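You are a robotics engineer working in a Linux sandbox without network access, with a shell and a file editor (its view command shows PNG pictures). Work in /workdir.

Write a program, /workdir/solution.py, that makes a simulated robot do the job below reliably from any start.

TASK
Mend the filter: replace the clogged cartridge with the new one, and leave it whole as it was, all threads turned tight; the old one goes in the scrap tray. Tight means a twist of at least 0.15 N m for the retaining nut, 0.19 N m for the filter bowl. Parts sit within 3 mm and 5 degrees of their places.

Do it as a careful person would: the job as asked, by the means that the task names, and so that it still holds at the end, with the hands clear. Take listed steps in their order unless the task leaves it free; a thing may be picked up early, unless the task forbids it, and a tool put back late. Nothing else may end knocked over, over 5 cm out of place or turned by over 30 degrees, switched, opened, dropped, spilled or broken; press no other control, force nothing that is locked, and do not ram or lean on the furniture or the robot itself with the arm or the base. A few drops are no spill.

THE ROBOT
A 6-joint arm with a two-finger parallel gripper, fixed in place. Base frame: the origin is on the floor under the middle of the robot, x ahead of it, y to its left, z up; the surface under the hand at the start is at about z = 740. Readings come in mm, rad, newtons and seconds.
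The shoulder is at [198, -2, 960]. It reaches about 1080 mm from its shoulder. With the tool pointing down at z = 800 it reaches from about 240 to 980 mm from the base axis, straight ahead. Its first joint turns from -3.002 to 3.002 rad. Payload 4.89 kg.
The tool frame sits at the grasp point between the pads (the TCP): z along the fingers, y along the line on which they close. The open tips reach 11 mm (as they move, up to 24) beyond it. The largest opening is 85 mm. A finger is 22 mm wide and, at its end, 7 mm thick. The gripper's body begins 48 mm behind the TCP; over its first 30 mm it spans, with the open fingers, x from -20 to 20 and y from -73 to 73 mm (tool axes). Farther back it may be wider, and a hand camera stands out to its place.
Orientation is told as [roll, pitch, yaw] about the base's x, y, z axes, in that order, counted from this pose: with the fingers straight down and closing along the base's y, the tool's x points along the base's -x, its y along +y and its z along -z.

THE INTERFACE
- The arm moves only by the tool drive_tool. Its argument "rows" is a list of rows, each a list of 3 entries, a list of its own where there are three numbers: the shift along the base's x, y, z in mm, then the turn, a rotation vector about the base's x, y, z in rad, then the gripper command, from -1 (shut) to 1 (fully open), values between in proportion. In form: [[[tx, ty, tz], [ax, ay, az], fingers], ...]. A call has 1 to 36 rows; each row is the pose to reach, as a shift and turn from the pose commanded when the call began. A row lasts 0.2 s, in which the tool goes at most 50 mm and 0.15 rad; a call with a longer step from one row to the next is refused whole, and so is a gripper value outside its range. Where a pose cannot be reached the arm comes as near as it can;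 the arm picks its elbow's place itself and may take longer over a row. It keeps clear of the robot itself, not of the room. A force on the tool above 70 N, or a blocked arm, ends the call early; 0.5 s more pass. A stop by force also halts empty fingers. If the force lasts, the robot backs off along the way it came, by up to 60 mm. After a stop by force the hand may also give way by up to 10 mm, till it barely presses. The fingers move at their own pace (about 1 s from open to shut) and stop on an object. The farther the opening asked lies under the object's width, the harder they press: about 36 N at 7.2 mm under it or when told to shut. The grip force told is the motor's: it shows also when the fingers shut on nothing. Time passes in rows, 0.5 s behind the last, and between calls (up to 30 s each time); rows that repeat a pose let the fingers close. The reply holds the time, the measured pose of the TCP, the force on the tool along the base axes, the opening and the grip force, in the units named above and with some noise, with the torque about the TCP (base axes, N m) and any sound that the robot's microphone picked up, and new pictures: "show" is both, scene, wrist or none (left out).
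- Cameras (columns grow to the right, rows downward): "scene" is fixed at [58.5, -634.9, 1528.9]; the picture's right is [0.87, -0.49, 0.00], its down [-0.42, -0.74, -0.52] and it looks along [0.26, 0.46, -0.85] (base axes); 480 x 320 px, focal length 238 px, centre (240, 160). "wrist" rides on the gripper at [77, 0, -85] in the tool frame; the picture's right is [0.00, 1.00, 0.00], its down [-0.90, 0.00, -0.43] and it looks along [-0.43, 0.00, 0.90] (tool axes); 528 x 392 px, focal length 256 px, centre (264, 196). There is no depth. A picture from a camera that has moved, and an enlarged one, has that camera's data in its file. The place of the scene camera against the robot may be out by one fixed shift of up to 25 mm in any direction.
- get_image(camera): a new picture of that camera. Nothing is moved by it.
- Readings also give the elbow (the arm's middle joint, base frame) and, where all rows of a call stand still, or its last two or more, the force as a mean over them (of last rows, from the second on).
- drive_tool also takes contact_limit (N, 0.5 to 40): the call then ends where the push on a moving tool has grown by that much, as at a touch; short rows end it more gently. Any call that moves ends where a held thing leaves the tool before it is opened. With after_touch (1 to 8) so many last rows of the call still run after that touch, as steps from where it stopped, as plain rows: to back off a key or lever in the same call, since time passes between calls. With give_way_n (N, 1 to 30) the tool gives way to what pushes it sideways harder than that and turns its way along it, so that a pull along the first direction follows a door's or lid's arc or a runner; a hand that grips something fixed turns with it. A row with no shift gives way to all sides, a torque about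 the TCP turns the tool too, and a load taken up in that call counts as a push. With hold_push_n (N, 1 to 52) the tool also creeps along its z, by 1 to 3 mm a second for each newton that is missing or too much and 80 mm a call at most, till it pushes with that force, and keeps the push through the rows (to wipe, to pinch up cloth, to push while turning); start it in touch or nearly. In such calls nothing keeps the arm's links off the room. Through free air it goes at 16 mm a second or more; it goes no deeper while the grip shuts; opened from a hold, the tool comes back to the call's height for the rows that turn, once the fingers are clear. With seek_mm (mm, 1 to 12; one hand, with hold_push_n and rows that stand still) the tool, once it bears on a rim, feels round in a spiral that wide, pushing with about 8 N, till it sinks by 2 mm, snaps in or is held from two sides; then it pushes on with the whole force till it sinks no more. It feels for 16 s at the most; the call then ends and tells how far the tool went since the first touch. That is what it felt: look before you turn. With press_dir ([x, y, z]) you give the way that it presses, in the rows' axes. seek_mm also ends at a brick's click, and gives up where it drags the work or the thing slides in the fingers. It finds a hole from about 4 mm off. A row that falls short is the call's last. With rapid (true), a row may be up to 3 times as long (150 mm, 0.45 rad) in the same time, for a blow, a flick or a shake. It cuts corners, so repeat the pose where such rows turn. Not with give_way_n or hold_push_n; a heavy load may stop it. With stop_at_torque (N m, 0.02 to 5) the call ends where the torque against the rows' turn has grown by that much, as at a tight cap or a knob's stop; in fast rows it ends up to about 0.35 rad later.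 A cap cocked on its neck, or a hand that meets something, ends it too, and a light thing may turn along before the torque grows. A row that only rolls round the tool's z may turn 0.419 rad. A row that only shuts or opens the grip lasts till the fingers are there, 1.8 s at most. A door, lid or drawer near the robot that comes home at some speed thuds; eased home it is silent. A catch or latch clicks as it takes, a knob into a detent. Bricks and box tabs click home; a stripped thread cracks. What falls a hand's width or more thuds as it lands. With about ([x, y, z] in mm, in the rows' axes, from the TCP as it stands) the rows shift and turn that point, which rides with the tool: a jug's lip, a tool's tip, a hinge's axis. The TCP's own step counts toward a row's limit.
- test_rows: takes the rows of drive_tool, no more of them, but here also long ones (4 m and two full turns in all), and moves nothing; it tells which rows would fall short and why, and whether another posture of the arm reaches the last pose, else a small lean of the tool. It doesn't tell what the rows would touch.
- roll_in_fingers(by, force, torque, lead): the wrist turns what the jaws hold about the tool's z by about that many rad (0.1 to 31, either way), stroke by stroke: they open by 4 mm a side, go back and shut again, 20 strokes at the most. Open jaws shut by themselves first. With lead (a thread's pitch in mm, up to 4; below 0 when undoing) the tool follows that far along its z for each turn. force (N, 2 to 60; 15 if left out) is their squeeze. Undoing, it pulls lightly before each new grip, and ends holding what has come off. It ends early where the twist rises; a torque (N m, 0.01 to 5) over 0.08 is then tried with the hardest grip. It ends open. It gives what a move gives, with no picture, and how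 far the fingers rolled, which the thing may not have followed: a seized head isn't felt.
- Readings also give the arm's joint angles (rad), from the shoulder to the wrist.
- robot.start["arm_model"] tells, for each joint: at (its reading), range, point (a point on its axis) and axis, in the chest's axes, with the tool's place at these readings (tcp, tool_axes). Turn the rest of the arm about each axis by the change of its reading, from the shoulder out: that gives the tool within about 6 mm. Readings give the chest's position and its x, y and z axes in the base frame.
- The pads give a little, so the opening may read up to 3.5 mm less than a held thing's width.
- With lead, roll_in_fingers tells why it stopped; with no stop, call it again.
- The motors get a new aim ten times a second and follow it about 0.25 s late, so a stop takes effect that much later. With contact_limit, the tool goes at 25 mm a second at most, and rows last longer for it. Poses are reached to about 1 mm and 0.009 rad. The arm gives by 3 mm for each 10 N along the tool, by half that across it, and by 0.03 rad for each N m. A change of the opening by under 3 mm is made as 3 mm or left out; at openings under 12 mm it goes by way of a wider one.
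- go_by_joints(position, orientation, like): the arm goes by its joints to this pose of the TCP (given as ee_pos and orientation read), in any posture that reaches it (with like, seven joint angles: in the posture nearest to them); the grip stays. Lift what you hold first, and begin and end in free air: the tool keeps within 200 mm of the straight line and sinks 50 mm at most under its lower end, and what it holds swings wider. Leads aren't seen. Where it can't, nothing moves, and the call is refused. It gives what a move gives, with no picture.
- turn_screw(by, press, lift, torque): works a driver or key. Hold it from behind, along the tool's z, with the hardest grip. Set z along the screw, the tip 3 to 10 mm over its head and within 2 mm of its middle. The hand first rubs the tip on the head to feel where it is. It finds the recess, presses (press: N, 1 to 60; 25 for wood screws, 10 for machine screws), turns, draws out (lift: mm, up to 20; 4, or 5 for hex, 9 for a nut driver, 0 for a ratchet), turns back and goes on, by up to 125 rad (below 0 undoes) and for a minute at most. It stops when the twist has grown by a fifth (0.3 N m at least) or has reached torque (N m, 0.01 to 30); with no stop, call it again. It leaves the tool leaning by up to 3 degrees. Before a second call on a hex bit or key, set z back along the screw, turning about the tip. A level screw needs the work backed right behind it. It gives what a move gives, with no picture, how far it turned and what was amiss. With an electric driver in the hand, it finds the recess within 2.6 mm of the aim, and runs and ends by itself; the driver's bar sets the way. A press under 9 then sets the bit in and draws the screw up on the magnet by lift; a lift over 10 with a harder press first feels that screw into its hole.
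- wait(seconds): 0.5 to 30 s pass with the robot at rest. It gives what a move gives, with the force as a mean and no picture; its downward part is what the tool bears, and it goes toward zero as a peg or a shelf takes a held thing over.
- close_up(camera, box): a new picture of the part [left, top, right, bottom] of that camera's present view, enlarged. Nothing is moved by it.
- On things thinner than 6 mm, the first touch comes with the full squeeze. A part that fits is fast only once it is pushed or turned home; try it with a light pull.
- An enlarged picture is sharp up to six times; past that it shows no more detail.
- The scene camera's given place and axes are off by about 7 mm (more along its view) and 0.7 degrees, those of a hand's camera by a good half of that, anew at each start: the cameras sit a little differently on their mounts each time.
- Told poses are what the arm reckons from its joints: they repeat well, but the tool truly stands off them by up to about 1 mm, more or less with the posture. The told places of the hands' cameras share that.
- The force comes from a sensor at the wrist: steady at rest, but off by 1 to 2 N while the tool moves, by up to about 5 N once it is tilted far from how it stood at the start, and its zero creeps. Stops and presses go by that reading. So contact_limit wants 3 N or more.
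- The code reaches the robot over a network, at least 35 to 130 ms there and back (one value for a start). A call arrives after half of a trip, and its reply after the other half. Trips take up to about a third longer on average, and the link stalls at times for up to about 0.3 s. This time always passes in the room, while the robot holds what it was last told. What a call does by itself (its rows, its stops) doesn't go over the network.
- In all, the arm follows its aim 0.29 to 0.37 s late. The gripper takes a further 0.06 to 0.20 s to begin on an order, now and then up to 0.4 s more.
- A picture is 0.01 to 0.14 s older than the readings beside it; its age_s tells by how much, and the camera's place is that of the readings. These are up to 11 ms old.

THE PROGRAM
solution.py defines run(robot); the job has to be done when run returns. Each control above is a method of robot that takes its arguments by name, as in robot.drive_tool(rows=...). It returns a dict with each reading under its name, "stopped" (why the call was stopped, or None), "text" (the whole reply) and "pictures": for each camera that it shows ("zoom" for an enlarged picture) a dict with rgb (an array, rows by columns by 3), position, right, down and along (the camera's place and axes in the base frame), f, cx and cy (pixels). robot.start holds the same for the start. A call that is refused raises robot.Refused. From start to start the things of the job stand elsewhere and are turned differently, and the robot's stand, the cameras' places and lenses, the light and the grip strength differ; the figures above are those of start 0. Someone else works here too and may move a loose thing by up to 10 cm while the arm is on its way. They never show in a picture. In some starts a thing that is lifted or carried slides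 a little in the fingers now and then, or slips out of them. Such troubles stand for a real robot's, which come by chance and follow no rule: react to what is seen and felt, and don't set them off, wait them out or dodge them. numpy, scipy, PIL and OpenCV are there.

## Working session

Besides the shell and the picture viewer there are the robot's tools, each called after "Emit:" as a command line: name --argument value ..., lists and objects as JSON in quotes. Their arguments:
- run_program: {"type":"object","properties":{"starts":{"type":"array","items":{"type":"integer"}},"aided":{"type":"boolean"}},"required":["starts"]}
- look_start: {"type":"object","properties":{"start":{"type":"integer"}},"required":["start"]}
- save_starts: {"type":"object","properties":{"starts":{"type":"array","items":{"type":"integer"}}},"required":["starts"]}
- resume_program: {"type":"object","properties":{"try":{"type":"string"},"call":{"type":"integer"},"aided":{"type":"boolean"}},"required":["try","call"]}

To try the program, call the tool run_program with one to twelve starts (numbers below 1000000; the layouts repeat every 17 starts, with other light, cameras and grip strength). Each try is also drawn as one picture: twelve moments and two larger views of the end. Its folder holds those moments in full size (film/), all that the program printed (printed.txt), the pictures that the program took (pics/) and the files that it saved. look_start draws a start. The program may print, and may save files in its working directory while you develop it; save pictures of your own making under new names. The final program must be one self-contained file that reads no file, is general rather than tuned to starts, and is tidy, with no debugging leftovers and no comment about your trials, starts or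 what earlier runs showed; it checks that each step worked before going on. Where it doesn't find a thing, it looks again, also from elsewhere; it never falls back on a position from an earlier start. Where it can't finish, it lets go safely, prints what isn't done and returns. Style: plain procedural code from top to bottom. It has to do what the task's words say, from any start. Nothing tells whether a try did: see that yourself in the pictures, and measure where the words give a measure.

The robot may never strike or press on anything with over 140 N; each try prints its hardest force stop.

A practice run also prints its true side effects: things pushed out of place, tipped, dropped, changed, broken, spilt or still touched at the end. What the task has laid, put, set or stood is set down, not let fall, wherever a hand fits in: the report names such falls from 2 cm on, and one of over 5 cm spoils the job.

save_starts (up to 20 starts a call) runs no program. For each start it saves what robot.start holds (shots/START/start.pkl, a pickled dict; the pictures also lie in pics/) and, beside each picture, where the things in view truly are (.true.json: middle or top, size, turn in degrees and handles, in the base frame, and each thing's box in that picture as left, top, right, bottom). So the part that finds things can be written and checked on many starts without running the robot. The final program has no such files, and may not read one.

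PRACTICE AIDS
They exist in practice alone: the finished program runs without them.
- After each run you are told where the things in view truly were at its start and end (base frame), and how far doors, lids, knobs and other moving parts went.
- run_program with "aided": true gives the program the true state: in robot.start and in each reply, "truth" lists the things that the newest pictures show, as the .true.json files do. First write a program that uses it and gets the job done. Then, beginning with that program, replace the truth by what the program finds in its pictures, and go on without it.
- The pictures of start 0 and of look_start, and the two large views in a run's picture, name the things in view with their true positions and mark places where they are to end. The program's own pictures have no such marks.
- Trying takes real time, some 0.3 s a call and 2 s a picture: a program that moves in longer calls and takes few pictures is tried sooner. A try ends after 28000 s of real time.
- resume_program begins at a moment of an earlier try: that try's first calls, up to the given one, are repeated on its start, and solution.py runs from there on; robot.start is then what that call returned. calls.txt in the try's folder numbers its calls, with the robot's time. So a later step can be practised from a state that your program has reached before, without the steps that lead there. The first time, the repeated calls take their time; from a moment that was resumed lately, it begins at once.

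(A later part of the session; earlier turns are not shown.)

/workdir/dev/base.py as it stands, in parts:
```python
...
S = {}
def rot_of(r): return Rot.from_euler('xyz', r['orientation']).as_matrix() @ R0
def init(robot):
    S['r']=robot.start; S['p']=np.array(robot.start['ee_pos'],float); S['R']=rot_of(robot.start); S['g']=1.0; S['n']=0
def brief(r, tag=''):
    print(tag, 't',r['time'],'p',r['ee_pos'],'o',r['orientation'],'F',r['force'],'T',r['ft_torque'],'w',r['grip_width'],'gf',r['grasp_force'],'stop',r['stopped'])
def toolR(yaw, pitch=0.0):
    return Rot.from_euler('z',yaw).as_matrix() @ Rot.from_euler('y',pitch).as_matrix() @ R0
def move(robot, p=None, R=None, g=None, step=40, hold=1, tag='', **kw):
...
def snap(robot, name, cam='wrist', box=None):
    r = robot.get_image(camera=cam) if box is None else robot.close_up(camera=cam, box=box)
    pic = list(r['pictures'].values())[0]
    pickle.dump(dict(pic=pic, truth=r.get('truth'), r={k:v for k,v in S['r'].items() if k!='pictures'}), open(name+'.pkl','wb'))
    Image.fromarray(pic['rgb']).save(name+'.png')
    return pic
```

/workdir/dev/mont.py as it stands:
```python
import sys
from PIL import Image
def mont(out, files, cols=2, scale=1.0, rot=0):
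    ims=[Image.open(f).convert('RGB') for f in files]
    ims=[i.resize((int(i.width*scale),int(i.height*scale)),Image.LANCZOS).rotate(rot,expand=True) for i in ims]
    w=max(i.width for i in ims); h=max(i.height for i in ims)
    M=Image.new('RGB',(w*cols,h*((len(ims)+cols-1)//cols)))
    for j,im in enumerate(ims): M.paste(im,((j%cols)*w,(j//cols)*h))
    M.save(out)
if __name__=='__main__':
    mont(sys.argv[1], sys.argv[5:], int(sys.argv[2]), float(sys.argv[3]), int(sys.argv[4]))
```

View /workdir/pics/m.png

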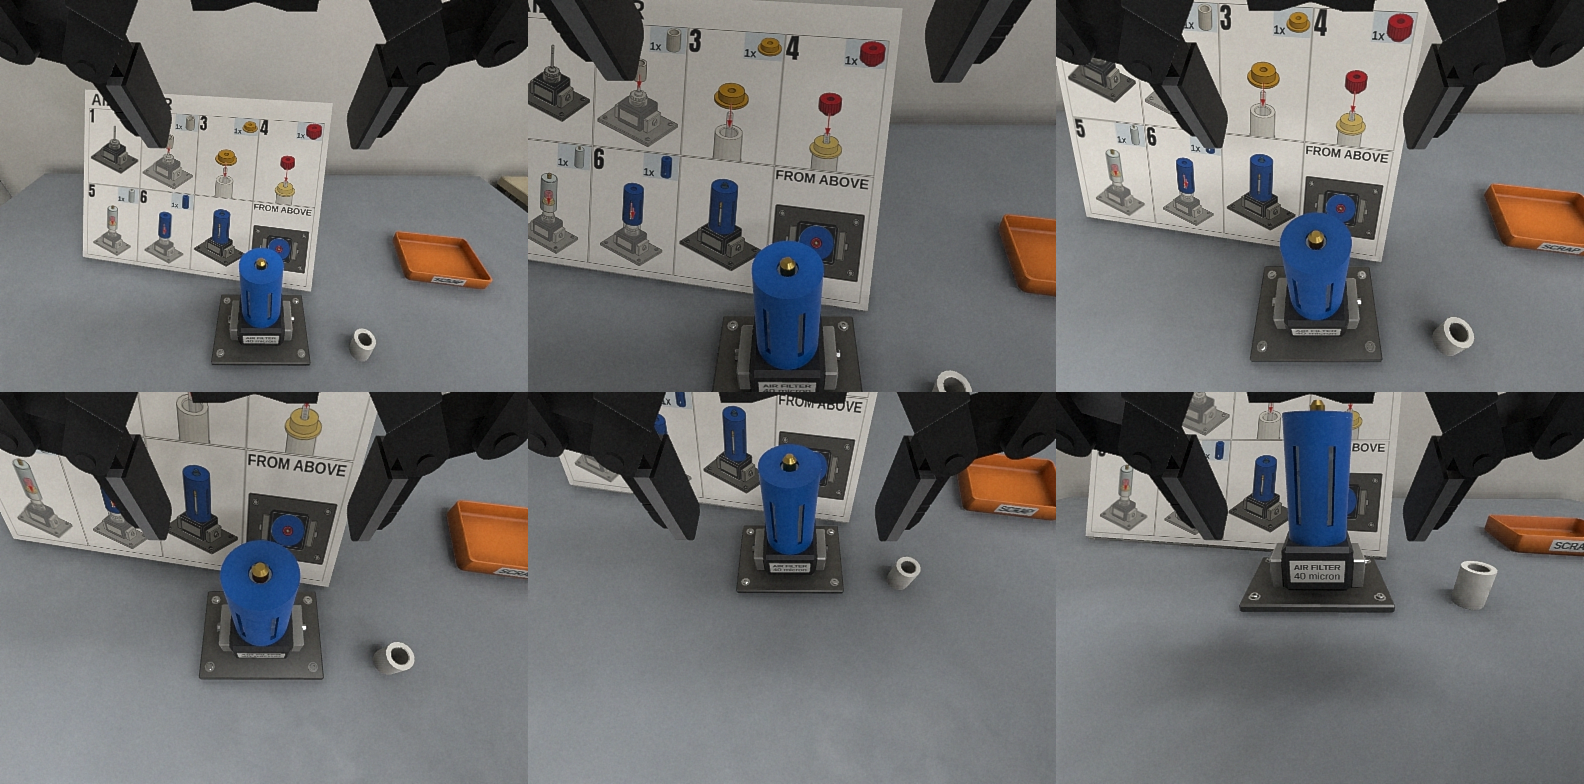

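```bash
cd /workdir; cat dev/base.py > solution.py; cat >> solution.py <<'E'
def proj(pic,P):
    d=np.array(P)-pic['position']; z=d@pic['along']
    return np.array([pic['cx']+pic['f']*(d@pic['right'])/z, pic['cy']+pic['f']*(d@pic['down'])/z])
def run(robot):
    init(robot)
    r=move(robot,[560,600,1060],toolR(-0.17,-0.55))
    p=snap(robot,'a')
    for i in range(4):
      for j in range(2):
        x0=150+i*62; y0=150+j*85
        snap(robot,f'z{i}{j}',box=[x0-15,y0-10,x0+100,y0+85])
E
```

```text
(no output)
```

Emit:
run_program --starts '[10]' --aided true

```text
start 10: the program ran to its end; ended at 4 s after 10 calls; force stops 0; side effects: none; picture: runs/003_start10/film.png
truly, at the start (base frame, mm): cartridge middle [569.0, 335.0, 757.0], turned 138.0 degrees; filter bowl middle [600.0, 470.0, 840.0], turned -90.0 degrees; bowl guard middle [600.0, 470.0, 836.0], turned -90.0 degrees; scrap tray top [722.0, 150.0, 744.0], turned -99.0 degrees
truly, at the end (base frame, mm): cartridge middle [569.0, 335.0, 757.0], turned 138.0 degrees; filter bowl middle [600.0, 470.0, 840.0], turned -90.0 degrees; bowl guard middle [600.0, 470.0, 836.0], turned -90.0 degrees; clogged cartridge middle [600.0, 470.0, 824.0], turned -90.0 degrees; scrap tray top [722.0, 150.0, 744.0], turned -99.0 degrees; leaflet middle [787.0, 580.0, 873.0], turned -100.0 degrees
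 t 2.4 p [559.4, 600.3, 1059.9] o [0.0, -0.548, -0.175] F [0.4, 0.1, -0.3] T [-0.02, 0.02, 0.01] w 85.3 gf 0.1 stop None
```

```bash
cd /workdir/runs/003_start10; python3 ../../dev/mont.py ../../pics/m.png 3 1 180 a.png z31.png z21.png z11.png z01.png z30.png z20.png z10.png z00.png
```

```text
(no output)
```

View /workdir/pics/m.png

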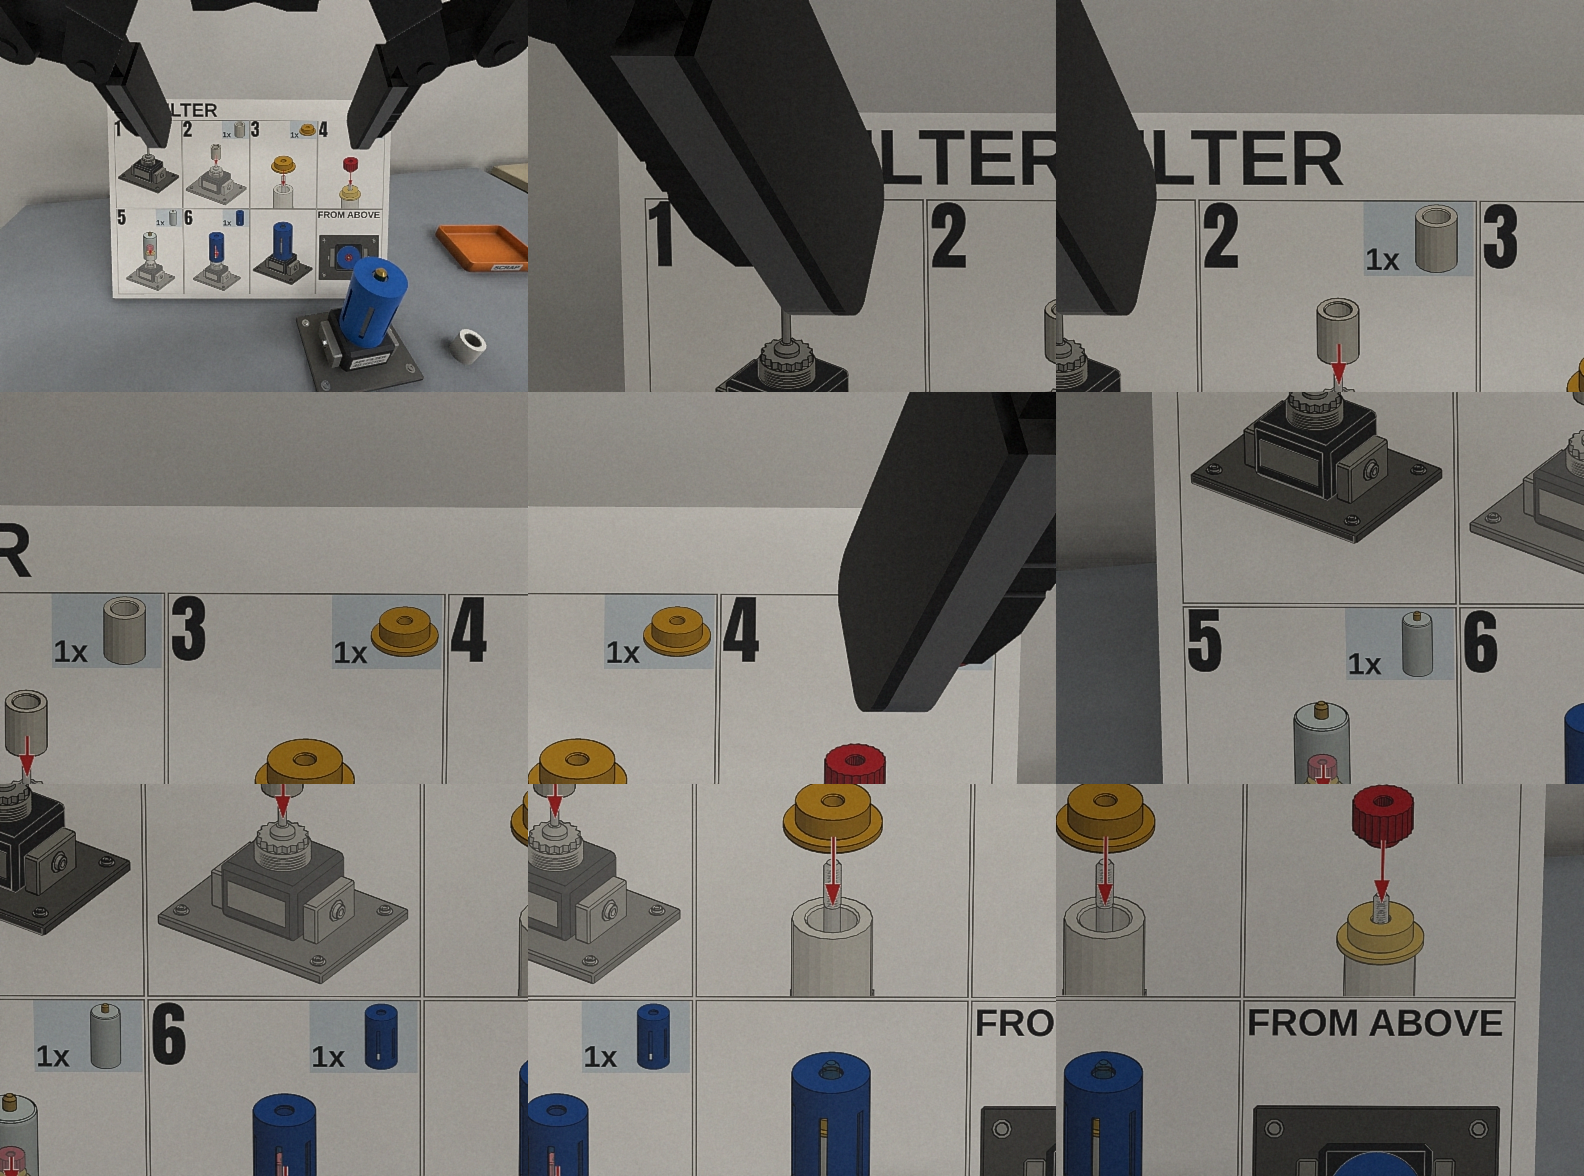

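```bash
cd /workdir; cat >> dev/base.py <<'E'
def proj(pic,P):
    d=np.array(P)-pic['position']; z=d@pic['along']
    return np.array([pic['cx']+pic['f']*(d@pic['right'])/z, pic['cy']+pic['f']*(d@pic['down'])/z])
def G(w): return float(np.clip(w/85*2-1,-1,1))
def sync(r):
    S['r']=r; S['p']=np.array(r['ee_pos'],float); S['R']=rot_of(r)
def tr(robot, names=None):
    r=robot.get_image(camera='wrist')
    for t in r['truth']:
        if 'centre' in t and (names is None or t['name'] in names): print('   ',t['name'],t['centre'],t['size'],t['yaw'],t['tilt'],t['foot_top_z'])
    return r
def zoom_at(robot,name,P,half=60):
    pic=robot.get_image(camera='wrist')['pictures']['wrist']
    u,v=proj(pic,P)
    u=np.clip(u,half*1.347,528-half*1.347); v=np.clip(v,half,392-half)
    return snap(robot,name,box=[int(u-half*1.347),int(v-half),int(u+half*1.347),int(v+half)])
E
cat dev/base.py > solution.py; cat >> solution.py <<'E'
def run(robot):
    init(robot)
    X,Y=600,470
    move(robot,[X,Y,940],toolR(0),hold=2)
    move(robot,[X,Y,865],hold=2)
    snap(robot,'g0')
    move(robot,g=-1,tag='grip')
    snap(robot,'g1')
    move(robot,[X,Y,870],step=1,hold=2,contact_limit=15,tag='pull')
    tr(robot)
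    move(robot,[X,Y,975],step=10,hold=2,contact_limit=15,tag='pull')
    snap(robot,'g2'); tr(robot)
    move(robot,[470,620,975])
    move(robot,[470,620,825])
    move(robot,[470,620,810],step=2,contact_limit=5,tag='down')
    snap(robot,'g3')
    move(robot,g=1)
    move(robot,[470,620,940])
    snap(robot,'g4'); tr(robot)
    move(robot,[X,Y,940],hold=2)
    snap(robot,'b0');zoom_at(robot,'b0z',[X,Y,850])
    move(robot,[X,Y,862],hold=2)
    move(robot,g=-1,tag='grip')
    snap(robot,'b1')
    r=robot.roll_in_fingers(by=-3,force=40,torque=1.0,lead=-2); print(r['text']); sync(r)
    snap(robot,'b2'); tr(robot)
E
```

```text
(no output)
```

Emit:
run_program --starts '[10]' --aided true

```text
start 10: the program ran to its end; ended at 44 s after 28 calls; force stops 0; side effects: none; picture: runs/004_start10/film.png
truly, at the start (base frame, mm): cartridge middle [569.0, 335.0, 757.0], turned 138.0 degrees; filter bowl middle [600.0, 470.0, 840.0], turned -90.0 degrees; bowl guard middle [600.0, 470.0, 836.0], turned -90.0 degrees; scrap tray top [722.0, 150.0, 744.0], turned -99.0 degrees
truly, at the end (base frame, mm): cartridge middle [569.0, 335.0, 757.0], turned 138.0 degrees; baffle middle [600.0, 470.0, 846.0], turned -90.0 degrees; retaining nut middle [600.0, 470.0, 860.0], turned -90.0 degrees; filter bowl middle [600.0, 470.0, 841.0], turned 82.0 degrees; bowl guard middle [470.0, 620.0, 786.0], turned -90.0 degrees; clogged cartridge middle [600.0, 470.0, 824.0], turned -90.0 degrees; scrap tray top [722.0, 150.0, 744.0], turned -99.0 degrees; leaflet middle [787.0, 580.0, 873.0], turned -100.0 degrees; scrap tray middle [722.0, 150.0, 752.0], turned -99.0 degrees
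[469.3, 619.7, 824.8] o [-0.002, 0.0, 0.0] F [-0.1, -0.1, -0.5] T [0.05, 0.0, 0.02] w 51.1 gf 42.1 stop None
down t 20.6 p [470.0, 620.3, 814.7] o [-0.002, 0.0, 0.0] F [0.2, -0.1, 0.6] T [0.05, 0.05, 0.02] w 51.1 gf 42.7 stop stopped in row 9: the force on the tool changed by as much as was asked; the commanded pose now lies on the row's line, as far along as the tool got
 t 22.6 p [470.0, 620.3, 814.6] o [-0.002, 0.0, 0.0] F [0.2, -0.2, 0.1] T [0.06, 0.04, 0.01] w 85.3 gf 0.1 stop None
 t 24.3 p [470.1, 620.3, 939.8] o [0.0, 0.0, 0.0] F [0.0, -0.6, -0.7] T [0.1, 0.01, 0.0] w 85.3 gf 0.1 stop None
    cartridge [569.0, 335.0, 757.0] [27.0, 27.0, 34.0] 138.0 0 [740.0, 774.0]
    baffle [600.0, 470.0, 846.0] [33.0, 33.0, 11.0] -90.0 0 [841.0, 852.0]
    filter bowl [600.0, 470.0, 840.0] [44.0, 44.0, 100.0] -90.0 0 [790.0, 890.0]
    bowl guard [470.0, 620.0, 786.0] [51.0, 51.0, 92.0] -90.0 0 [740.0, 832.0]
    clogged cartridge [600.0, 470.0, 824.0] [27.0, 27.0, 34.0] -90.0 0 [807.0, 841.0]
    leaflet [787.0, 580.0, 873.0] [420.0, 193.0, 265.0] -100.0 0 [740.0, 1005.0]
 t 27.0 p [600.2, 469.8, 940.1] o [-0.002, 0.0, 0.0] F [0.0, 0.0, 0.1] T [0.01, 0.03, 0.02] w 85.3 gf 0.0 stop None
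 t 29.1 p [600.4, 470.1, 862.5] o [-0.002, 0.0, 0.0] F [0.6, -0.6, 0.6] T [0.09, 0.09, 0.0] w 85.3 gf 0.1 stop None
grip t 31.7 p [600.4, 470.0, 862.7] o [-0.002, 0.0, 0.0] F [0.4, -1.0, 3.0] T [0.13, 0.09, -0.01] w 43.9 gf 42.7 stop None
time: 43.5
ee_pos: [599.9, 469.7, 863.4]
orientation: [-0.001, 0.0, 2.998]
force: [0.7, -0.7, 0.1]
mean force: [0.61, -0.76, 0.1]
ft_torque: [0.11, 0.09, 0.0]
grip_width: 64.8
grasp_force: 0.0
joint angles: [0.527, 0.66, 0.0, 1.419, 2.079, 1.571, -2.471]
elbow: [280.8, 136.9, 1296.1]
chest position: [-0.1, 0.0, 959.9]
chest axes: [[1.0, 0.0, 0.0], [0.0, 1.0, 0.0], [0.0, 0.0, 1.0]]
fingers rolled: -3.002
strokes: 2
    cartridge [569.0, 335.0, 757.0] [27.0, 27.0, 34.0] 138.0 0 [740.0, 774.0]
    baffle [600.0, 470.0, 846.0] [33.0, 33.0, 11.0] -90.0 0 [841.0, 852.0]
    retaining nut [600.0, 470.0, 860.0] [23.0, 23.0, 17.0] -90.0 0 [852.0, 869.0]
    filter bowl [600.0, 470.0, 841.0] [44.0, 44.0, 100.0] 82.0 0 [791.0, 891.0]
    bowl guard [470.0, 620.0, 786.0] [51.0, 51.0, 92.0] -90.0 0 [740.0, 832.0]
    clogged cartridge [600.0, 470.0, 824.0] [27.0, 27.0, 34.0] -90.0 0 [807.0, 841.0]
    leaflet [787.0, 580.0, 873.0] [420.0, 193.0, 265.0] -100.0 0 [740.0, 1005.0]
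    scrap tray [722.0, 150.0, 752.0] [130.0, 100.0, 25.0] -99.0 0 [740.0, 765.0]
```

```bash
cd /workdir/runs/004_start10; head -c 3000 printed.txt; tail -4 calls.txt; python3 ../../dev/mont.py ../../pics/m.png 3 1 180 g0.png g1.png g2.png g3.png g4.png b0.png b0z.png b1.png b2.png
```

```text
 t 2.4 p [599.5, 469.7, 939.7] o [0.0, 0.0, 0.0] F [0.0, -0.2, 0.4] T [0.04, 0.0, -0.01] w 85.3 gf 0.1 stop None
 t 4.0 p [599.8, 470.1, 865.4] o [0.0, 0.0, 0.0] F [-0.1, -0.9, 0.5] T [0.14, 0.0, 0.01] w 85.3 gf 0.0 stop None
grip t 6.2 p [599.8, 469.9, 864.9] o [-0.002, 0.0, 0.0] F [-0.4, -0.7, 0.6] T [0.11, -0.03, 0.0] w 51.1 gf 42.3 stop None
pull t 8.6 p [599.8, 470.0, 869.7] o [-0.002, 0.0, 0.0] F [0.3, 0.2, -0.5] T [-0.03, 0.05, 0.01] w 51.1 gf 42.5 stop None
    cartridge [569.0, 335.0, 757.0] [27.0, 27.0, 34.0] 138.0 0 [740.0, 774.0]
    filter bowl [600.0, 470.0, 840.0] [44.0, 44.0, 100.0] -90.0 0 [790.0, 890.0]
    bowl guard [600.0, 470.0, 841.0] [51.0, 51.0, 92.0] -90.0 0 [795.0, 887.0]
    clogged cartridge [600.0, 470.0, 824.0] [27.0, 27.0, 34.0] -90.0 0 [807.0, 841.0]
    leaflet [787.0, 580.0, 873.0] [420.0, 193.0, 265.0] -100.0 0 [740.0, 1005.0]
    scrap tray [722.0, 150.0, 752.0] [130.0, 100.0, 25.0] -99.0 0 [740.0, 765.0]
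pull t 14.0 p [599.7, 469.9, 974.7] o [-0.002, 0.0, 0.0] F [0.9, -0.5, -0.1] T [0.08, 0.15, -0.02] w 51.1 gf 42.1 stop None
    cartridge [569.0, 335.0, 757.0] [27.0, 27.0, 34.0] 138.0 0 [740.0, 774.0]
    baffle [600.0, 470.0, 846.0] [33.0, 33.0, 11.0] -90.0 0 [841.0, 852.0]
    filter bowl [600.0, 470.0, 840.0] [44.0, 44.0, 100.0] -90.0 0 [790.0, 890.0]
    bowl guard [600.0, 470.0, 946.0] [51.0, 51.0, 92.0] -90.0 0 [900.0, 992.0]
    clogged cartridge [600.0, 470.0, 824.0] [27.0, 27.0, 34.0] -90.0 0 [807.0, 841.0]
    leaflet [787.0, 580.0, 873.0] [420.0, 193.0, 265.0] -100.0 0 [740.0, 1005.0]
    scrap tray [722.0, 150.0, 752.0] [130.0, 100.0, 25.0] -99.0 0 [740.0, 765.0]
 t 16.5 p [469.3, 620.1, 974.9] o [-0.002, 0.0, 0.0] F [-0.3, -0.6, -0.5] T [0.09, -0.03, 0.01] w 51.1 gf 42.8 stop None
 t 18.3 p [469.3, 619.7, 824.8] o [-0.002, 0.0, 0.0] F [-0.1, -0.1, -0.5] T [0.05, 0.0, 0.02] w 51.1 gf 42.1 stop None
down t 20.6 p [470.0, 620.3, 814.7] o [-0.002, 0.0, 0.0] F [0.2, -0.1, 0.6] T [0.05, 0.05, 0.02] w 51.1 gf 42.7 stop stopped in row 9: the force on the tool changed by as much as was asked; the commanded pose now lies on the row's line, as far along as the tool got
 t 22.6 p [470.0, 620.3, 814.6] o [-0.002, 0.0, 0.0] F [0.2, -0.2, 0.1] T [0.06, 0.04, 0.01] w 85.3 gf 0.1 stop None
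 t 24.3 p [470.1, 620.3, 939.8] o [0.0, 0.0, 0.0] F [0.0, -0.6, -0.7] T [0.1, 0.01, 0.0] w 85.3 gf 0.1 stop None
    cartridge [569.0, 335.0, 757.0] [27.0, 27.0, 34.0] 138.0 0 [740.0, 774.0]
    baffle [600.0, 470.0, 846.0] [33.0, 33.0, 11.0] -90.0 0 [841.0, 852.0]
    filter bowl [600.0, 470.0, 840.0] [44.0, 44.0, 100.0] -90.0 0 [790.0, 890.0]
    bowl guard [470.0, 620.0, 786.0] [51.0, 51.0, 92.0] -90.0 0 [740.0, 832.0]
    clogged cartridge [600.0, 470.0, 824.0] [27.0, 27.0, 34.0] -90.0 0 [807.0, 841.0]
    leaflet [787.0, 580.0, 873.0] [420.0, 193.0, 265.0] -100.0 0 [740.0, 1005.0]
 t 27.0 p [600.2, 469.8, 940.1] o [-0.002, 0.0, 0.0] F [0.0, 0.0, 0.1] T [0.01, 0.03, 0.02] w 85.3 gf 0.0 stop None
 t 29.1 p [600.4, 470.1, 8625 31.8 s get_image
26 43.5 s roll_in_fingers
27 43.6 s get_image
28 43.8 s get_image
```

View /workdir/pics/m.png

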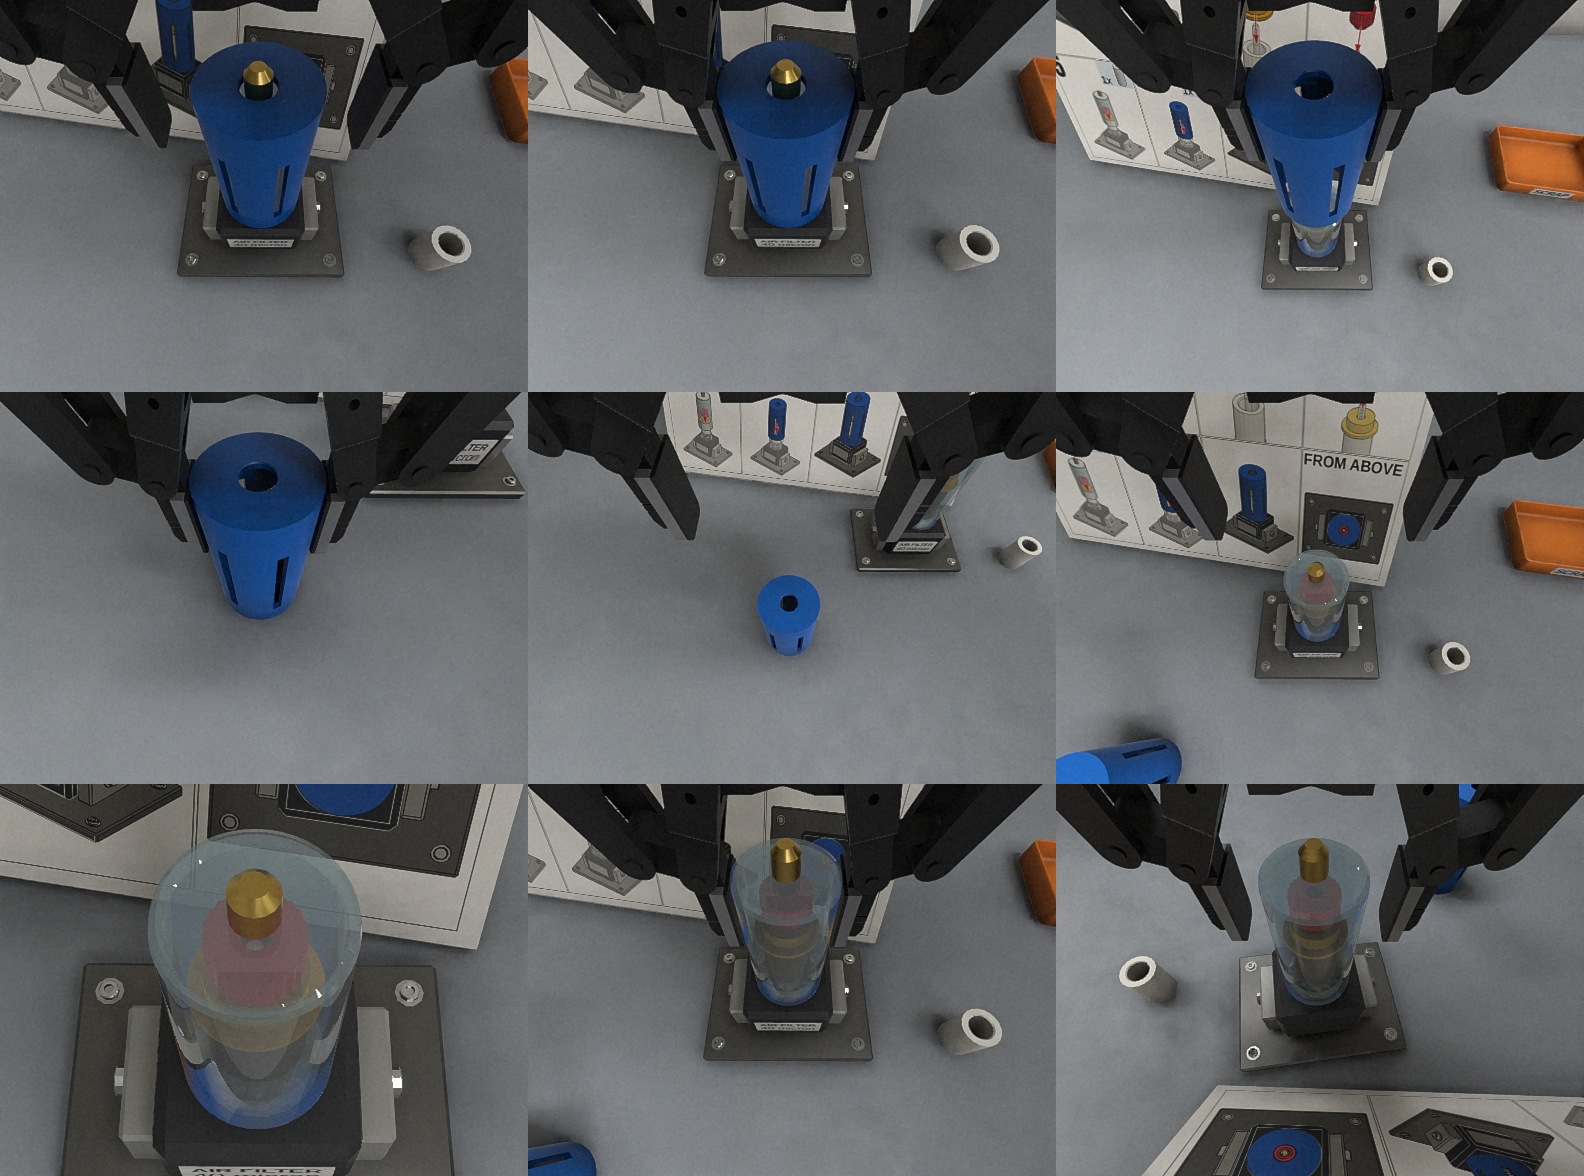

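```bash
cd /workdir; cat dev/base.py > solution.py; cat >> solution.py <<'E'
def run(robot):
    init(robot)
    X,Y=600,470
    move(robot,R=toolR(1.5),g=G(65))
    move(robot,R=toolR(0),g=G(65))
    r=robot.roll_in_fingers(by=-31,force=30,torque=1.0,lead=-2); print(r['text']); sync(r)
    snap(robot,'b2'); tr(robot,['filter bowl'])
E
```

```text
(no output)
```

Emit:
resume_program --try "004_start10" --call 26 --aided true

```text
start 10: the program ran to its end; ended at 120 s after 5 calls; force stops 0; side effects: af bowl is still touched; picture: runs/005_start10/film.png
truly, at the start (base frame, mm): cartridge middle [569.0, 335.0, 757.0], turned 138.0 degrees; filter bowl middle [600.0, 470.0, 840.0], turned -90.0 degrees; bowl guard middle [600.0, 470.0, 836.0], turned -90.0 degrees; scrap tray top [722.0, 150.0, 744.0], turned -99.0 degrees
truly, at the end (base frame, mm): cartridge middle [569.0, 335.0, 757.0], turned 138.0 degrees; baffle middle [600.0, 470.0, 846.0], turned -90.0 degrees; retaining nut middle [600.0, 470.0, 860.0], turned -90.0 degrees; filter bowl middle [600.0, 470.0, 850.0], turned -99.0 degrees; bowl guard middle [470.0, 620.0, 786.0], turned -90.0 degrees; clogged cartridge middle [600.0, 470.0, 824.0], turned -90.0 degrees; scrap tray top [722.0, 150.0, 744.0], turned -99.0 degrees; leaflet middle [787.0, 580.0, 873.0], turned -100.0 degrees; scrap tray middle [722.0, 150.0, 752.0], turned -99.0 degrees
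 t 46.7 p [600.0, 469.7, 863.7] o [-0.003, 0.0, 1.503] F [0.4, -0.3, 0.5] T [0.06, 0.07, 0.02] w 64.8 gf 0.0 stop None
 t 49.8 p [600.0, 469.7, 863.6] o [0.0, -0.002, 0.001] F [-0.2, -0.5, 0.7] T [0.1, -0.03, 0.02] w 64.8 gf 0.1 stop None
time: 120.0
ee_pos: [599.5, 470.0, 874.0]
orientation: [0.007, 0.005, 3.126]
force: [0.3, -0.8, -1.1]
ft_torque: [0.14, 0.04, 0.0]
grip_width: 43.6
grasp_force: 41.4
joint angles: [0.531, 0.648, 0.0, 1.408, 2.058, 1.578, -2.595]
elbow: [278.0, 135.9, 1298.9]
chest position: [-0.1, 0.0, 959.9]
chest axes: [[1.0, 0.0, 0.0], [0.0, 1.0, 0.0], [0.0, 0.0, 1.0]]
fingers rolled: -15.708
strokes: 6
stopped: it has come off its thread and is still held
    filter bowl [600.0, 470.0, 850.0] [44.0, 44.0, 100.0] -99.0 0 [800.0, 900.0]
```

```bash
cd /workdir; cat runs/005_start10/calls.txt | tail -7; cat dev/base.py > solution.py; cat >> solution.py <<'E'
def run(robot):
    init(robot)
    S['g']=-1
    X,Y=600,470
    move(robot,[X,Y,880],toolR(3.126),step=2,contact_limit=10,tag='pull')
    move(robot,[X,Y,970],step=10,contact_limit=10,tag='pull')
    move(robot,R=toolR(1.5))
    move(robot,R=toolR(0))
    snap(robot,'b3'); tr(robot,['filter bowl'])
    move(robot,[470,520,970])
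    move(robot,[470,520,825])
    move(robot,[470,520,805],step=2,contact_limit=5,tag='down')
    move(robot,g=G(65))
    move(robot,[470,520,900])
    snap(robot,'b4'); tr(robot,['filter bowl'])
    move(robot,[X,Y,930],g=1,hold=2)
    snap(robot,'n0');zoom_at(robot,'n0z',[X,Y,850])
    move(robot,[X,Y,873],g=G(45),hold=2)
    snap(robot,'n1')
    move(robot,g=G(30),tag='w30')
    snap(robot,'n2')
    move(robot,g=-1,tag='grip')
    snap(robot,'n3')
    r=robot.roll_in_fingers(by=-6.283,force=30,torque=1.0,lead=-1); print(r['text']); sync(r)
    snap(robot,'n4'); tr(robot,['retaining nut','baffle'])
E
```

```text
25 31.8 s get_image
26 43.5 s roll_in_fingers
27 46.7 s drive_tool
28 49.8 s drive_tool
29 120.0 s roll_in_fingers
30 120.0 s get_image
31 120.3 s get_image
```

Emit:
resume_program --try "005_start10" --call 29 --aided true

```text
start 10: the program ran to its end; ended at 178 s after 26 calls; force stops 0; side effects: none; picture: runs/006_start10/film.png
truly, at the start (base frame, mm): cartridge middle [569.0, 335.0, 757.0], turned 138.0 degrees; filter bowl middle [600.0, 470.0, 840.0], turned -90.0 degrees; bowl guard middle [600.0, 470.0, 836.0], turned -90.0 degrees; scrap tray top [722.0, 150.0, 744.0], turned -99.0 degrees
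truly, at the end (base frame, mm): cartridge middle [569.0, 335.0, 757.0], turned 138.0 degrees; baffle middle [601.0, 470.0, 846.0], turned 134.0 degrees; retaining nut middle [600.0, 470.0, 861.0], turned 121.0 degrees; filter bowl middle [470.0, 519.0, 790.0], turned 82.0 degrees; bowl guard middle [470.0, 620.0, 786.0], turned -90.0 degrees; clogged cartridge middle [600.0, 470.0, 824.0], turned 122.0 degrees; scrap tray top [722.0, 150.0, 744.0], turned -99.0 degrees; leaflet middle [787.0, 580.0, 873.0], turned -100.0 degrees; scrap tray middle [722.0, 150.0, 752.0], turned -99.0 degrees
t 121.7 p [599.8, 470.2, 880.3] o [0.0, -0.001, 3.126] F [0.6, -0.6, -0.3] T [0.1, 0.09, -0.01] w 43.6 gf 41.9 stop None
pull t 126.3 p [599.7, 470.2, 970.1] o [0.0, -0.001, 3.126] F [0.0, -0.8, -0.7] T [0.12, 0.0, -0.01] w 43.6 gf 42.1 stop None
 t 129.6 p [599.8, 470.1, 969.8] o [-0.002, -0.002, 1.504] F [-0.3, -0.4, -0.3] T [0.06, -0.04, 0.0] w 43.6 gf 41.7 stop None
 t 132.8 p [599.9, 470.2, 969.9] o [-0.003, -0.002, 0.002] F [-0.2, -0.6, -0.1] T [0.09, -0.02, 0.01] w 43.6 gf 41.5 stop None
    filter bowl [600.0, 470.0, 947.0] [44.0, 44.0, 100.0] 82.0 1 [896.0, 997.0]
 t 134.9 p [469.8, 520.3, 970.1] o [-0.003, -0.002, 0.003] F [0.5, -0.6, -0.7] T [0.11, 0.09, 0.0] w 43.6 gf 42.4 stop None
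 t 136.6 p [470.0, 519.9, 825.1] o [-0.002, -0.003, 0.003] F [0.2, -1.3, 0.1] T [0.19, 0.05, 0.01] w 43.6 gf 42.0 stop None
down t 139.0 p [469.8, 519.8, 813.6] o [-0.002, -0.002, 0.003] F [0.0, -0.4, 0.8] T [0.1, -0.01, 0.01] w 43.6 gf 42.2 stop stopped in row 9: the force on the tool changed by as much as was asked; the commanded pose now lies on the row's line, as far along as the tool got
 t 140.6 p [469.8, 519.8, 813.6] o [-0.002, -0.002, 0.003] F [-0.1, -0.5, 0.4] T [0.1, -0.02, 0.01] w 65.2 gf 0.1 stop None
 t 142.1 p [470.2, 520.2, 899.9] o [-0.002, -0.002, 0.003] F [-0.2, -1.6, 0.2] T [0.25, -0.04, 0.0] w 65.2 gf 0.1 stop None
    filter bowl [470.0, 519.0, 790.0] [44.0, 44.0, 100.0] 82.0 0 [740.0, 840.0]
 t 144.6 p [600.4, 470.1, 930.0] o [-0.003, -0.002, 0.003] F [0.1, -0.6, -0.2] T [0.09, 0.0, 0.0] w 85.3 gf 0.1 stop None
 t 146.7 p [600.5, 470.2, 872.7] o [-0.003, -0.002, 0.003] F [0.1, -1.4, 0.2] T [0.22, 0.01, 0.01] w 45.4 gf 0.1 stop None
w30 t 148.5 p [600.4, 470.2, 872.7] o [-0.003, -0.002, 0.003] F [0.2, -1.2, 0.1] T [0.18, 0.04, 0.01] w 30.2 gf 0.0 stop None
grip t 150.5 p [600.4, 470.0, 872.8] o [-0.003, -0.002, 0.003] F [0.0, -2.0, 0.3] T [0.16, 0.0, 0.0] w 24.8 gf 43.9 stop None
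time: 177.2
ee_pos: [600.0, 469.9, 876.5]
orientation: [-0.005, 0.0, 3.14]
force: [0.5, -1.1, 0.1]
mean force: [0.48, -1.1, 0.06]
ft_torque: [0.17, 0.08, 0.0]
grip_width: 37.1
grasp_force: 0.1
joint angles: [0.527, 0.644, 0.0, 1.41, 2.056, 1.567, -2.613]
elbow: [276.8, 133.8, 1300.0]
chest position: [-0.1, 0.0, 959.9]
chest axes: [[1.0, 0.0, 0.0], [0.0, 1.0, 0.0], [0.0, 0.0, 1.0]]
fingers rolled: -6.283
strokes: 3
    baffle [601.0, 470.0, 846.0] [33.0, 33.0, 11.0] 134.0 0 [841.0, 852.0]
    retaining nut [600.0, 470.0, 861.0] [23.0, 23.0, 17.0] 121.0 0 [852.0, 869.0]
```

```bash
cd /workdir/runs/006_start10; tail -4 calls.txt; python3 ../../dev/mont.py ../../pics/m.png 3 1 180 b3.png b4.png n0.png n0z.png n1.png n3.png n4.png
```

```text
52 150.6 s get_image
53 177.2 s roll_in_fingers
54 177.3 s get_image
55 177.6 s get_image
```

View /workdir/pics/m.png

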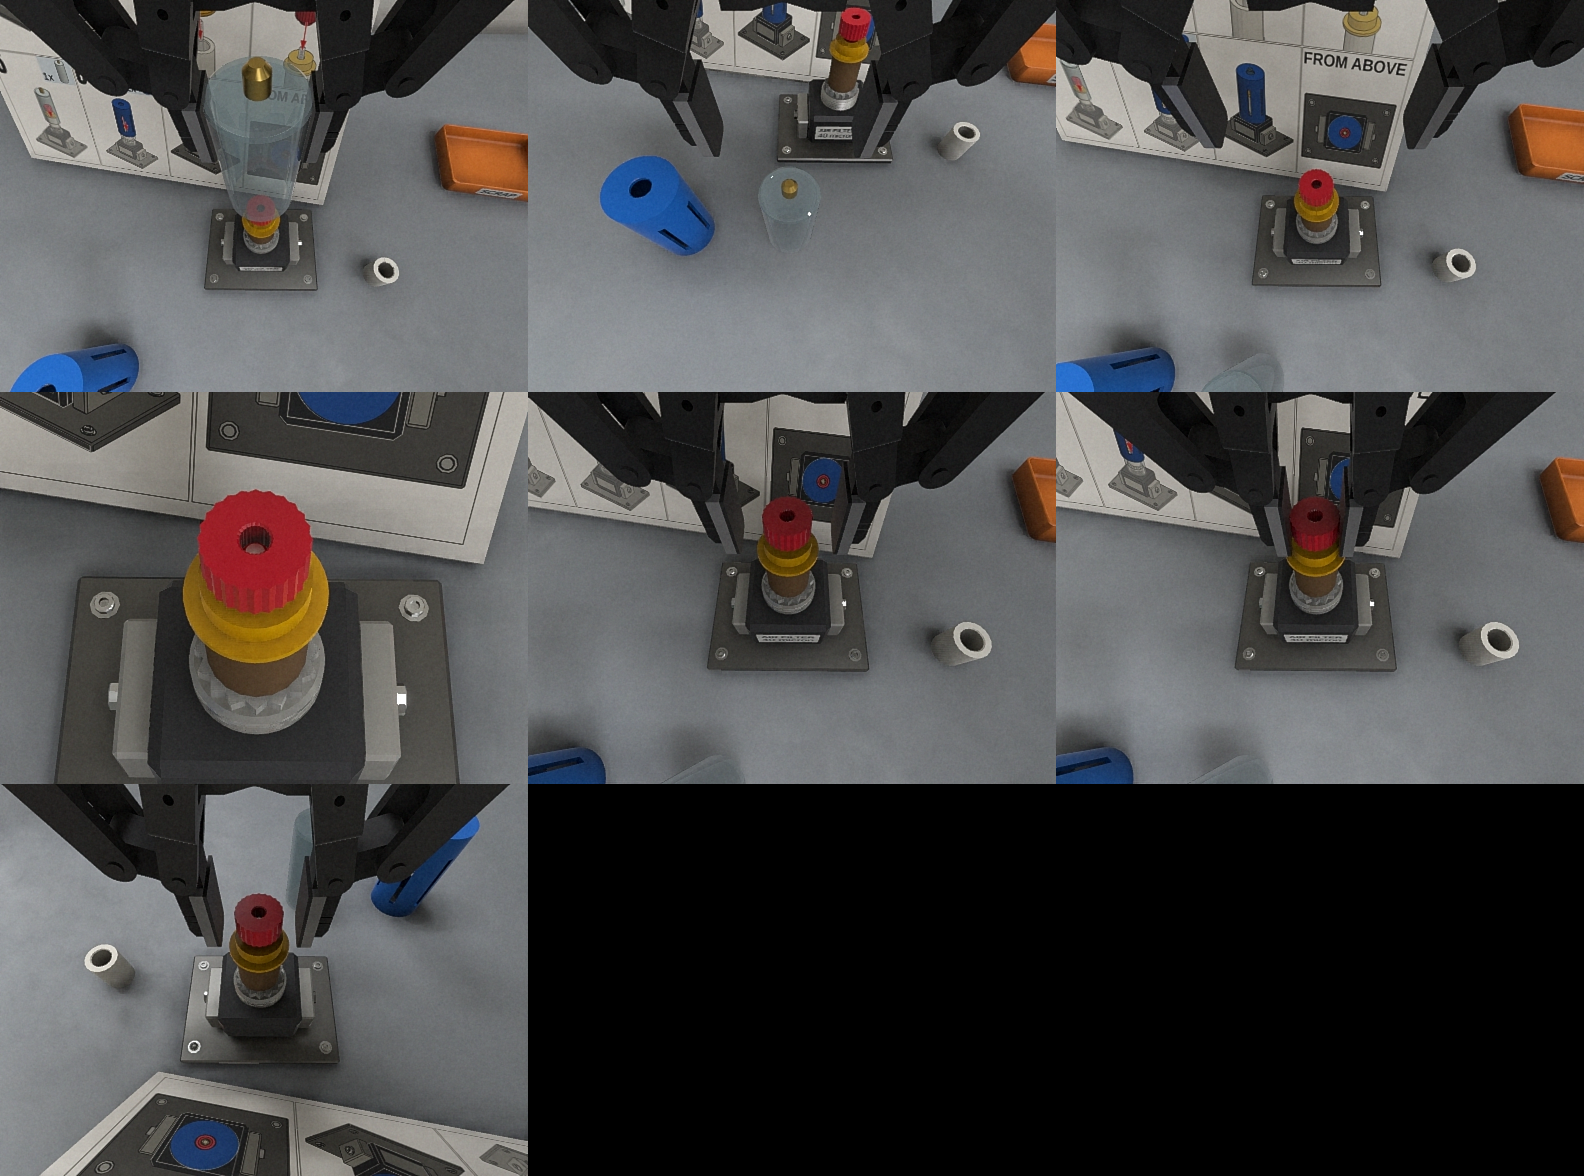

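```bash
cd /workdir; cat dev/base.py > solution.py; cat >> solution.py <<'E'
def run(robot):
    init(robot)
    X,Y=600,470
    move(robot,[X,Y,878.5],g=G(36),hold=2)
    move(robot,g=-1,tag='grip')
    snap(robot,'n3')
    for i in range(10):
        r=robot.roll_in_fingers(by=-6.283,force=30,torque=1.0,lead=-1); brief(r); print(r['text'].split('chest axes')[1][50:]); sync(r)
        tr(robot,['retaining nut','baffle'])
        if r['stopped']: break
    snap(robot,'n4'); 
E
```

```text
(no output)
```

Emit:
resume_program --try "006_start10" --call 47 --aided true

```text
start 10: the program ran to its end; ended at 374 s after 18 calls; force stops 0; side effects: af nut is still touched; picture: runs/007_start10/film.png
truly, at the start (base frame, mm): cartridge middle [569.0, 335.0, 757.0], turned 138.0 degrees; filter bowl middle [600.0, 470.0, 840.0], turned -90.0 degrees; bowl guard middle [600.0, 470.0, 836.0], turned -90.0 degrees; scrap tray top [722.0, 150.0, 744.0], turned -99.0 degrees
truly, at the end (base frame, mm): cartridge middle [569.0, 335.0, 757.0], turned 138.0 degrees; baffle middle [600.0, 470.0, 846.0], turned -90.0 degrees; retaining nut middle [600.0, 470.0, 871.0], turned 88.0 degrees; filter bowl middle [470.0, 519.0, 790.0], turned 82.0 degrees; bowl guard middle [470.0, 620.0, 786.0], turned -90.0 degrees; clogged cartridge middle [600.0, 470.0, 824.0], turned -90.0 degrees; scrap tray top [722.0, 150.0, 744.0], turned -99.0 degrees; leaflet middle [787.0, 580.0, 873.0], turned -100.0 degrees; scrap tray middle [722.0, 150.0, 752.0], turned -99.0 degrees
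[0.1, -0.4, -0.2] T [0.06, 0.01, 0.0] w 36.4 gf 0.2 stop None
grip t 149.8 p [600.2, 470.1, 878.5] o [-0.004, -0.002, 0.003] F [0.0, -1.2, 0.2] T [0.05, 0.01, -0.01] w 22.7 gf 43.3 stop None
 t 176.3 p [600.5, 469.7, 879.6] o [-0.005, -0.002, 3.138] F [0.0, -0.8, 0.0] T [0.13, 0.0, 0.0] w 34.9 gf 0.0 stop None
0]]
fingers rolled: -6.283
strokes: 3
    baffle [600.0, 470.0, 846.0] [33.0, 33.0, 11.0] -90.0 0 [841.0, 852.0]
    retaining nut [600.0, 470.0, 861.0] [23.0, 23.0, 17.0] -91.0 0 [853.0, 870.0]
 t 211.8 p [600.4, 469.9, 881.2] o [0.007, 0.0, 3.138] F [0.5, -0.5, 0.6] T [0.09, 0.07, 0.02] w 34.9 gf 0.1 stop None
0]]
fingers rolled: -6.283
strokes: 3
    baffle [600.0, 470.0, 846.0] [33.0, 33.0, 11.0] -90.0 0 [841.0, 852.0]
    retaining nut [600.0, 470.0, 862.0] [23.0, 23.0, 17.0] -90.0 0 [854.0, 871.0]
 t 247.5 p [600.6, 469.9, 882.4] o [-0.002, 0.003, -3.14] F [0.5, -0.3, 0.6] T [0.06, 0.07, 0.0] w 34.9 gf 0.1 stop None
0]]
fingers rolled: -6.283
strokes: 3
    baffle [600.0, 470.0, 846.0] [33.0, 33.0, 11.0] -90.0 0 [841.0, 852.0]
    retaining nut [600.0, 470.0, 863.0] [23.0, 23.0, 17.0] -91.0 0 [855.0, 872.0]
 t 282.7 p [600.3, 469.7, 883.8] o [-0.005, -0.002, -3.138] F [-0.2, -1.0, 0.4] T [0.16, -0.02, 0.0] w 34.9 gf 0.0 stop None
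0]]
fingers rolled: -6.283
strokes: 3
    baffle [600.0, 470.0, 846.0] [33.0, 33.0, 11.0] -90.0 0 [841.0, 852.0]
    retaining nut [600.0, 470.0, 864.0] [23.0, 23.0, 17.0] -91.0 0 [856.0, 873.0]
 t 318.7 p [600.0, 469.8, 885.2] o [0.005, -0.002, -3.135] F [0.2, -0.8, 0.4] T [0.12, 0.02, 0.01] w 34.9 gf 0.0 stop None
0]]
fingers rolled: -6.283
strokes: 3
    baffle [600.0, 470.0, 846.0] [33.0, 33.0, 11.0] -90.0 0 [841.0, 852.0]
    retaining nut [600.0, 470.0, 865.0] [23.0, 23.0, 17.0] -91.0 0 [857.0, 874.0]
 t 355.1 p [599.8, 469.8, 887.0] o [-0.002, 0.003, -3.135] F [0.3, -0.7, 0.4] T [0.11, 0.03, 0.03] w 34.9 gf 0.1 stop None
0]]
fingers rolled: -6.283
strokes: 3
    baffle [600.0, 470.0, 846.0] [33.0, 33.0, 11.0] -90.0 0 [841.0, 852.0]
    retaining nut [600.0, 470.0, 866.0] [23.0, 23.0, 17.0] -91.0 0 [858.0, 875.0]
 t 373.6 p [600.0, 469.7, 891.7] o [0.0, 0.0, -3.138] F [0.3, 0.4, 0.5] T [-0.04, 0.04, 0.02] w 22.7 gf 43.9 stop it has come off its thread and is still held
0]]
fingers rolled: -3.142
strokes: 2
stopped: it has come off its thread and is still held
    baffle [600.0, 470.0, 846.0] [33.0, 33.0, 11.0] -90.0 0 [841.0, 852.0]
    retaining nut [600.0, 470.0, 871.0] [23.0, 23.0, 17.0] 88.0 0 [863.0, 880.0]
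```

```bash
cd /workdir; tail -3 runs/007_start10/calls.txt; cat dev/base.py > solution.py; cat >> solution.py <<'E'
def run(robot):
    init(robot)
    S['g']=-1
    X,Y=600,470
    move(robot,[X,Y,930],step=5,contact_limit=10,tag='pull')
    move(robot,R=toolR(1.5))
    move(robot,R=toolR(0))
    snap(robot,'n5'); zoom_at(robot,'n5z',[X,Y,915])
    move(robot,[470,420,930])
    move(robot,[470,420,780])
    move(robot,[470,420,760],step=2,contact_limit=4,tag='down')
    move(robot,g=G(40))
    move(robot,[470,420,840])
    snap(robot,'n6'); tr(robot,['retaining nut'])
    move(robot,[470,420,930])
    move(robot,[X,Y,930],hold=2)
    move(robot,[X,Y,900],g=G(50),hold=2)
    zoom_at(robot,'f0z',[X,Y,850])
    move(robot,[X,Y,869],g=G(40),hold=2)
    move(robot,g=-1,tag='grip')
    zoom_at(robot,'f1z',[X,Y,850])
    move(robot,[X,Y,920],step=5,contact_limit=10,tag='pull')
    zoom_at(robot,'f2z',[X,Y,900])
    tr(robot,['baffle','clogged cartridge'])
    move(robot,[470,340,920])
    move(robot,[470,340,780])
    move(robot,[470,340,760],step=2,contact_limit=4,tag='down')
    move(robot,g=G(45))
    move(robot,[470,340,840])
    snap(robot,'f3'); tr(robot,['baffle'])
    move(robot,[470,340,920])
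    move(robot,[X,Y,920],hold=2)
    move(robot,[X,Y,890],g=G(50),hold=2)
    zoom_at(robot,'c0z',[X,Y,840])
    move(robot,[X,Y,845],g=G(45),hold=2)
    move(robot,g=-1,tag='grip')
    zoom_at(robot,'c1z',[X,Y,835])
    move(robot,[X,Y,920],step=5,contact_limit=10,tag='pull')
    tr(robot,['clogged cartridge'])
    move(robot,[722,150,920])
    move(robot,[722,150,795])
    move(robot,[722,150,775],step=2,contact_limit=4,tag='down')
    move(robot,g=G(45))
    move(robot,[722,150,920])
    snap(robot,'c2'); tr(robot,['clogged cartridge'])
    move(robot,[X,Y,920],g=1,hold=2)
    move(robot,[X,Y,880],hold=2)
    zoom_at(robot,'s0z',[X,Y,830])
    move(robot,[X-40,Y,870],toolR(0,-0.6),hold=2)
    snap(robot,'s1');zoom_at(robot,'s1z',[X,Y,830],100)
    move(robot,[X,Y,920],toolR(0),hold=2)
E
```

```text
63 373.6 s roll_in_fingers
64 373.7 s get_image
65 373.8 s get_image
```

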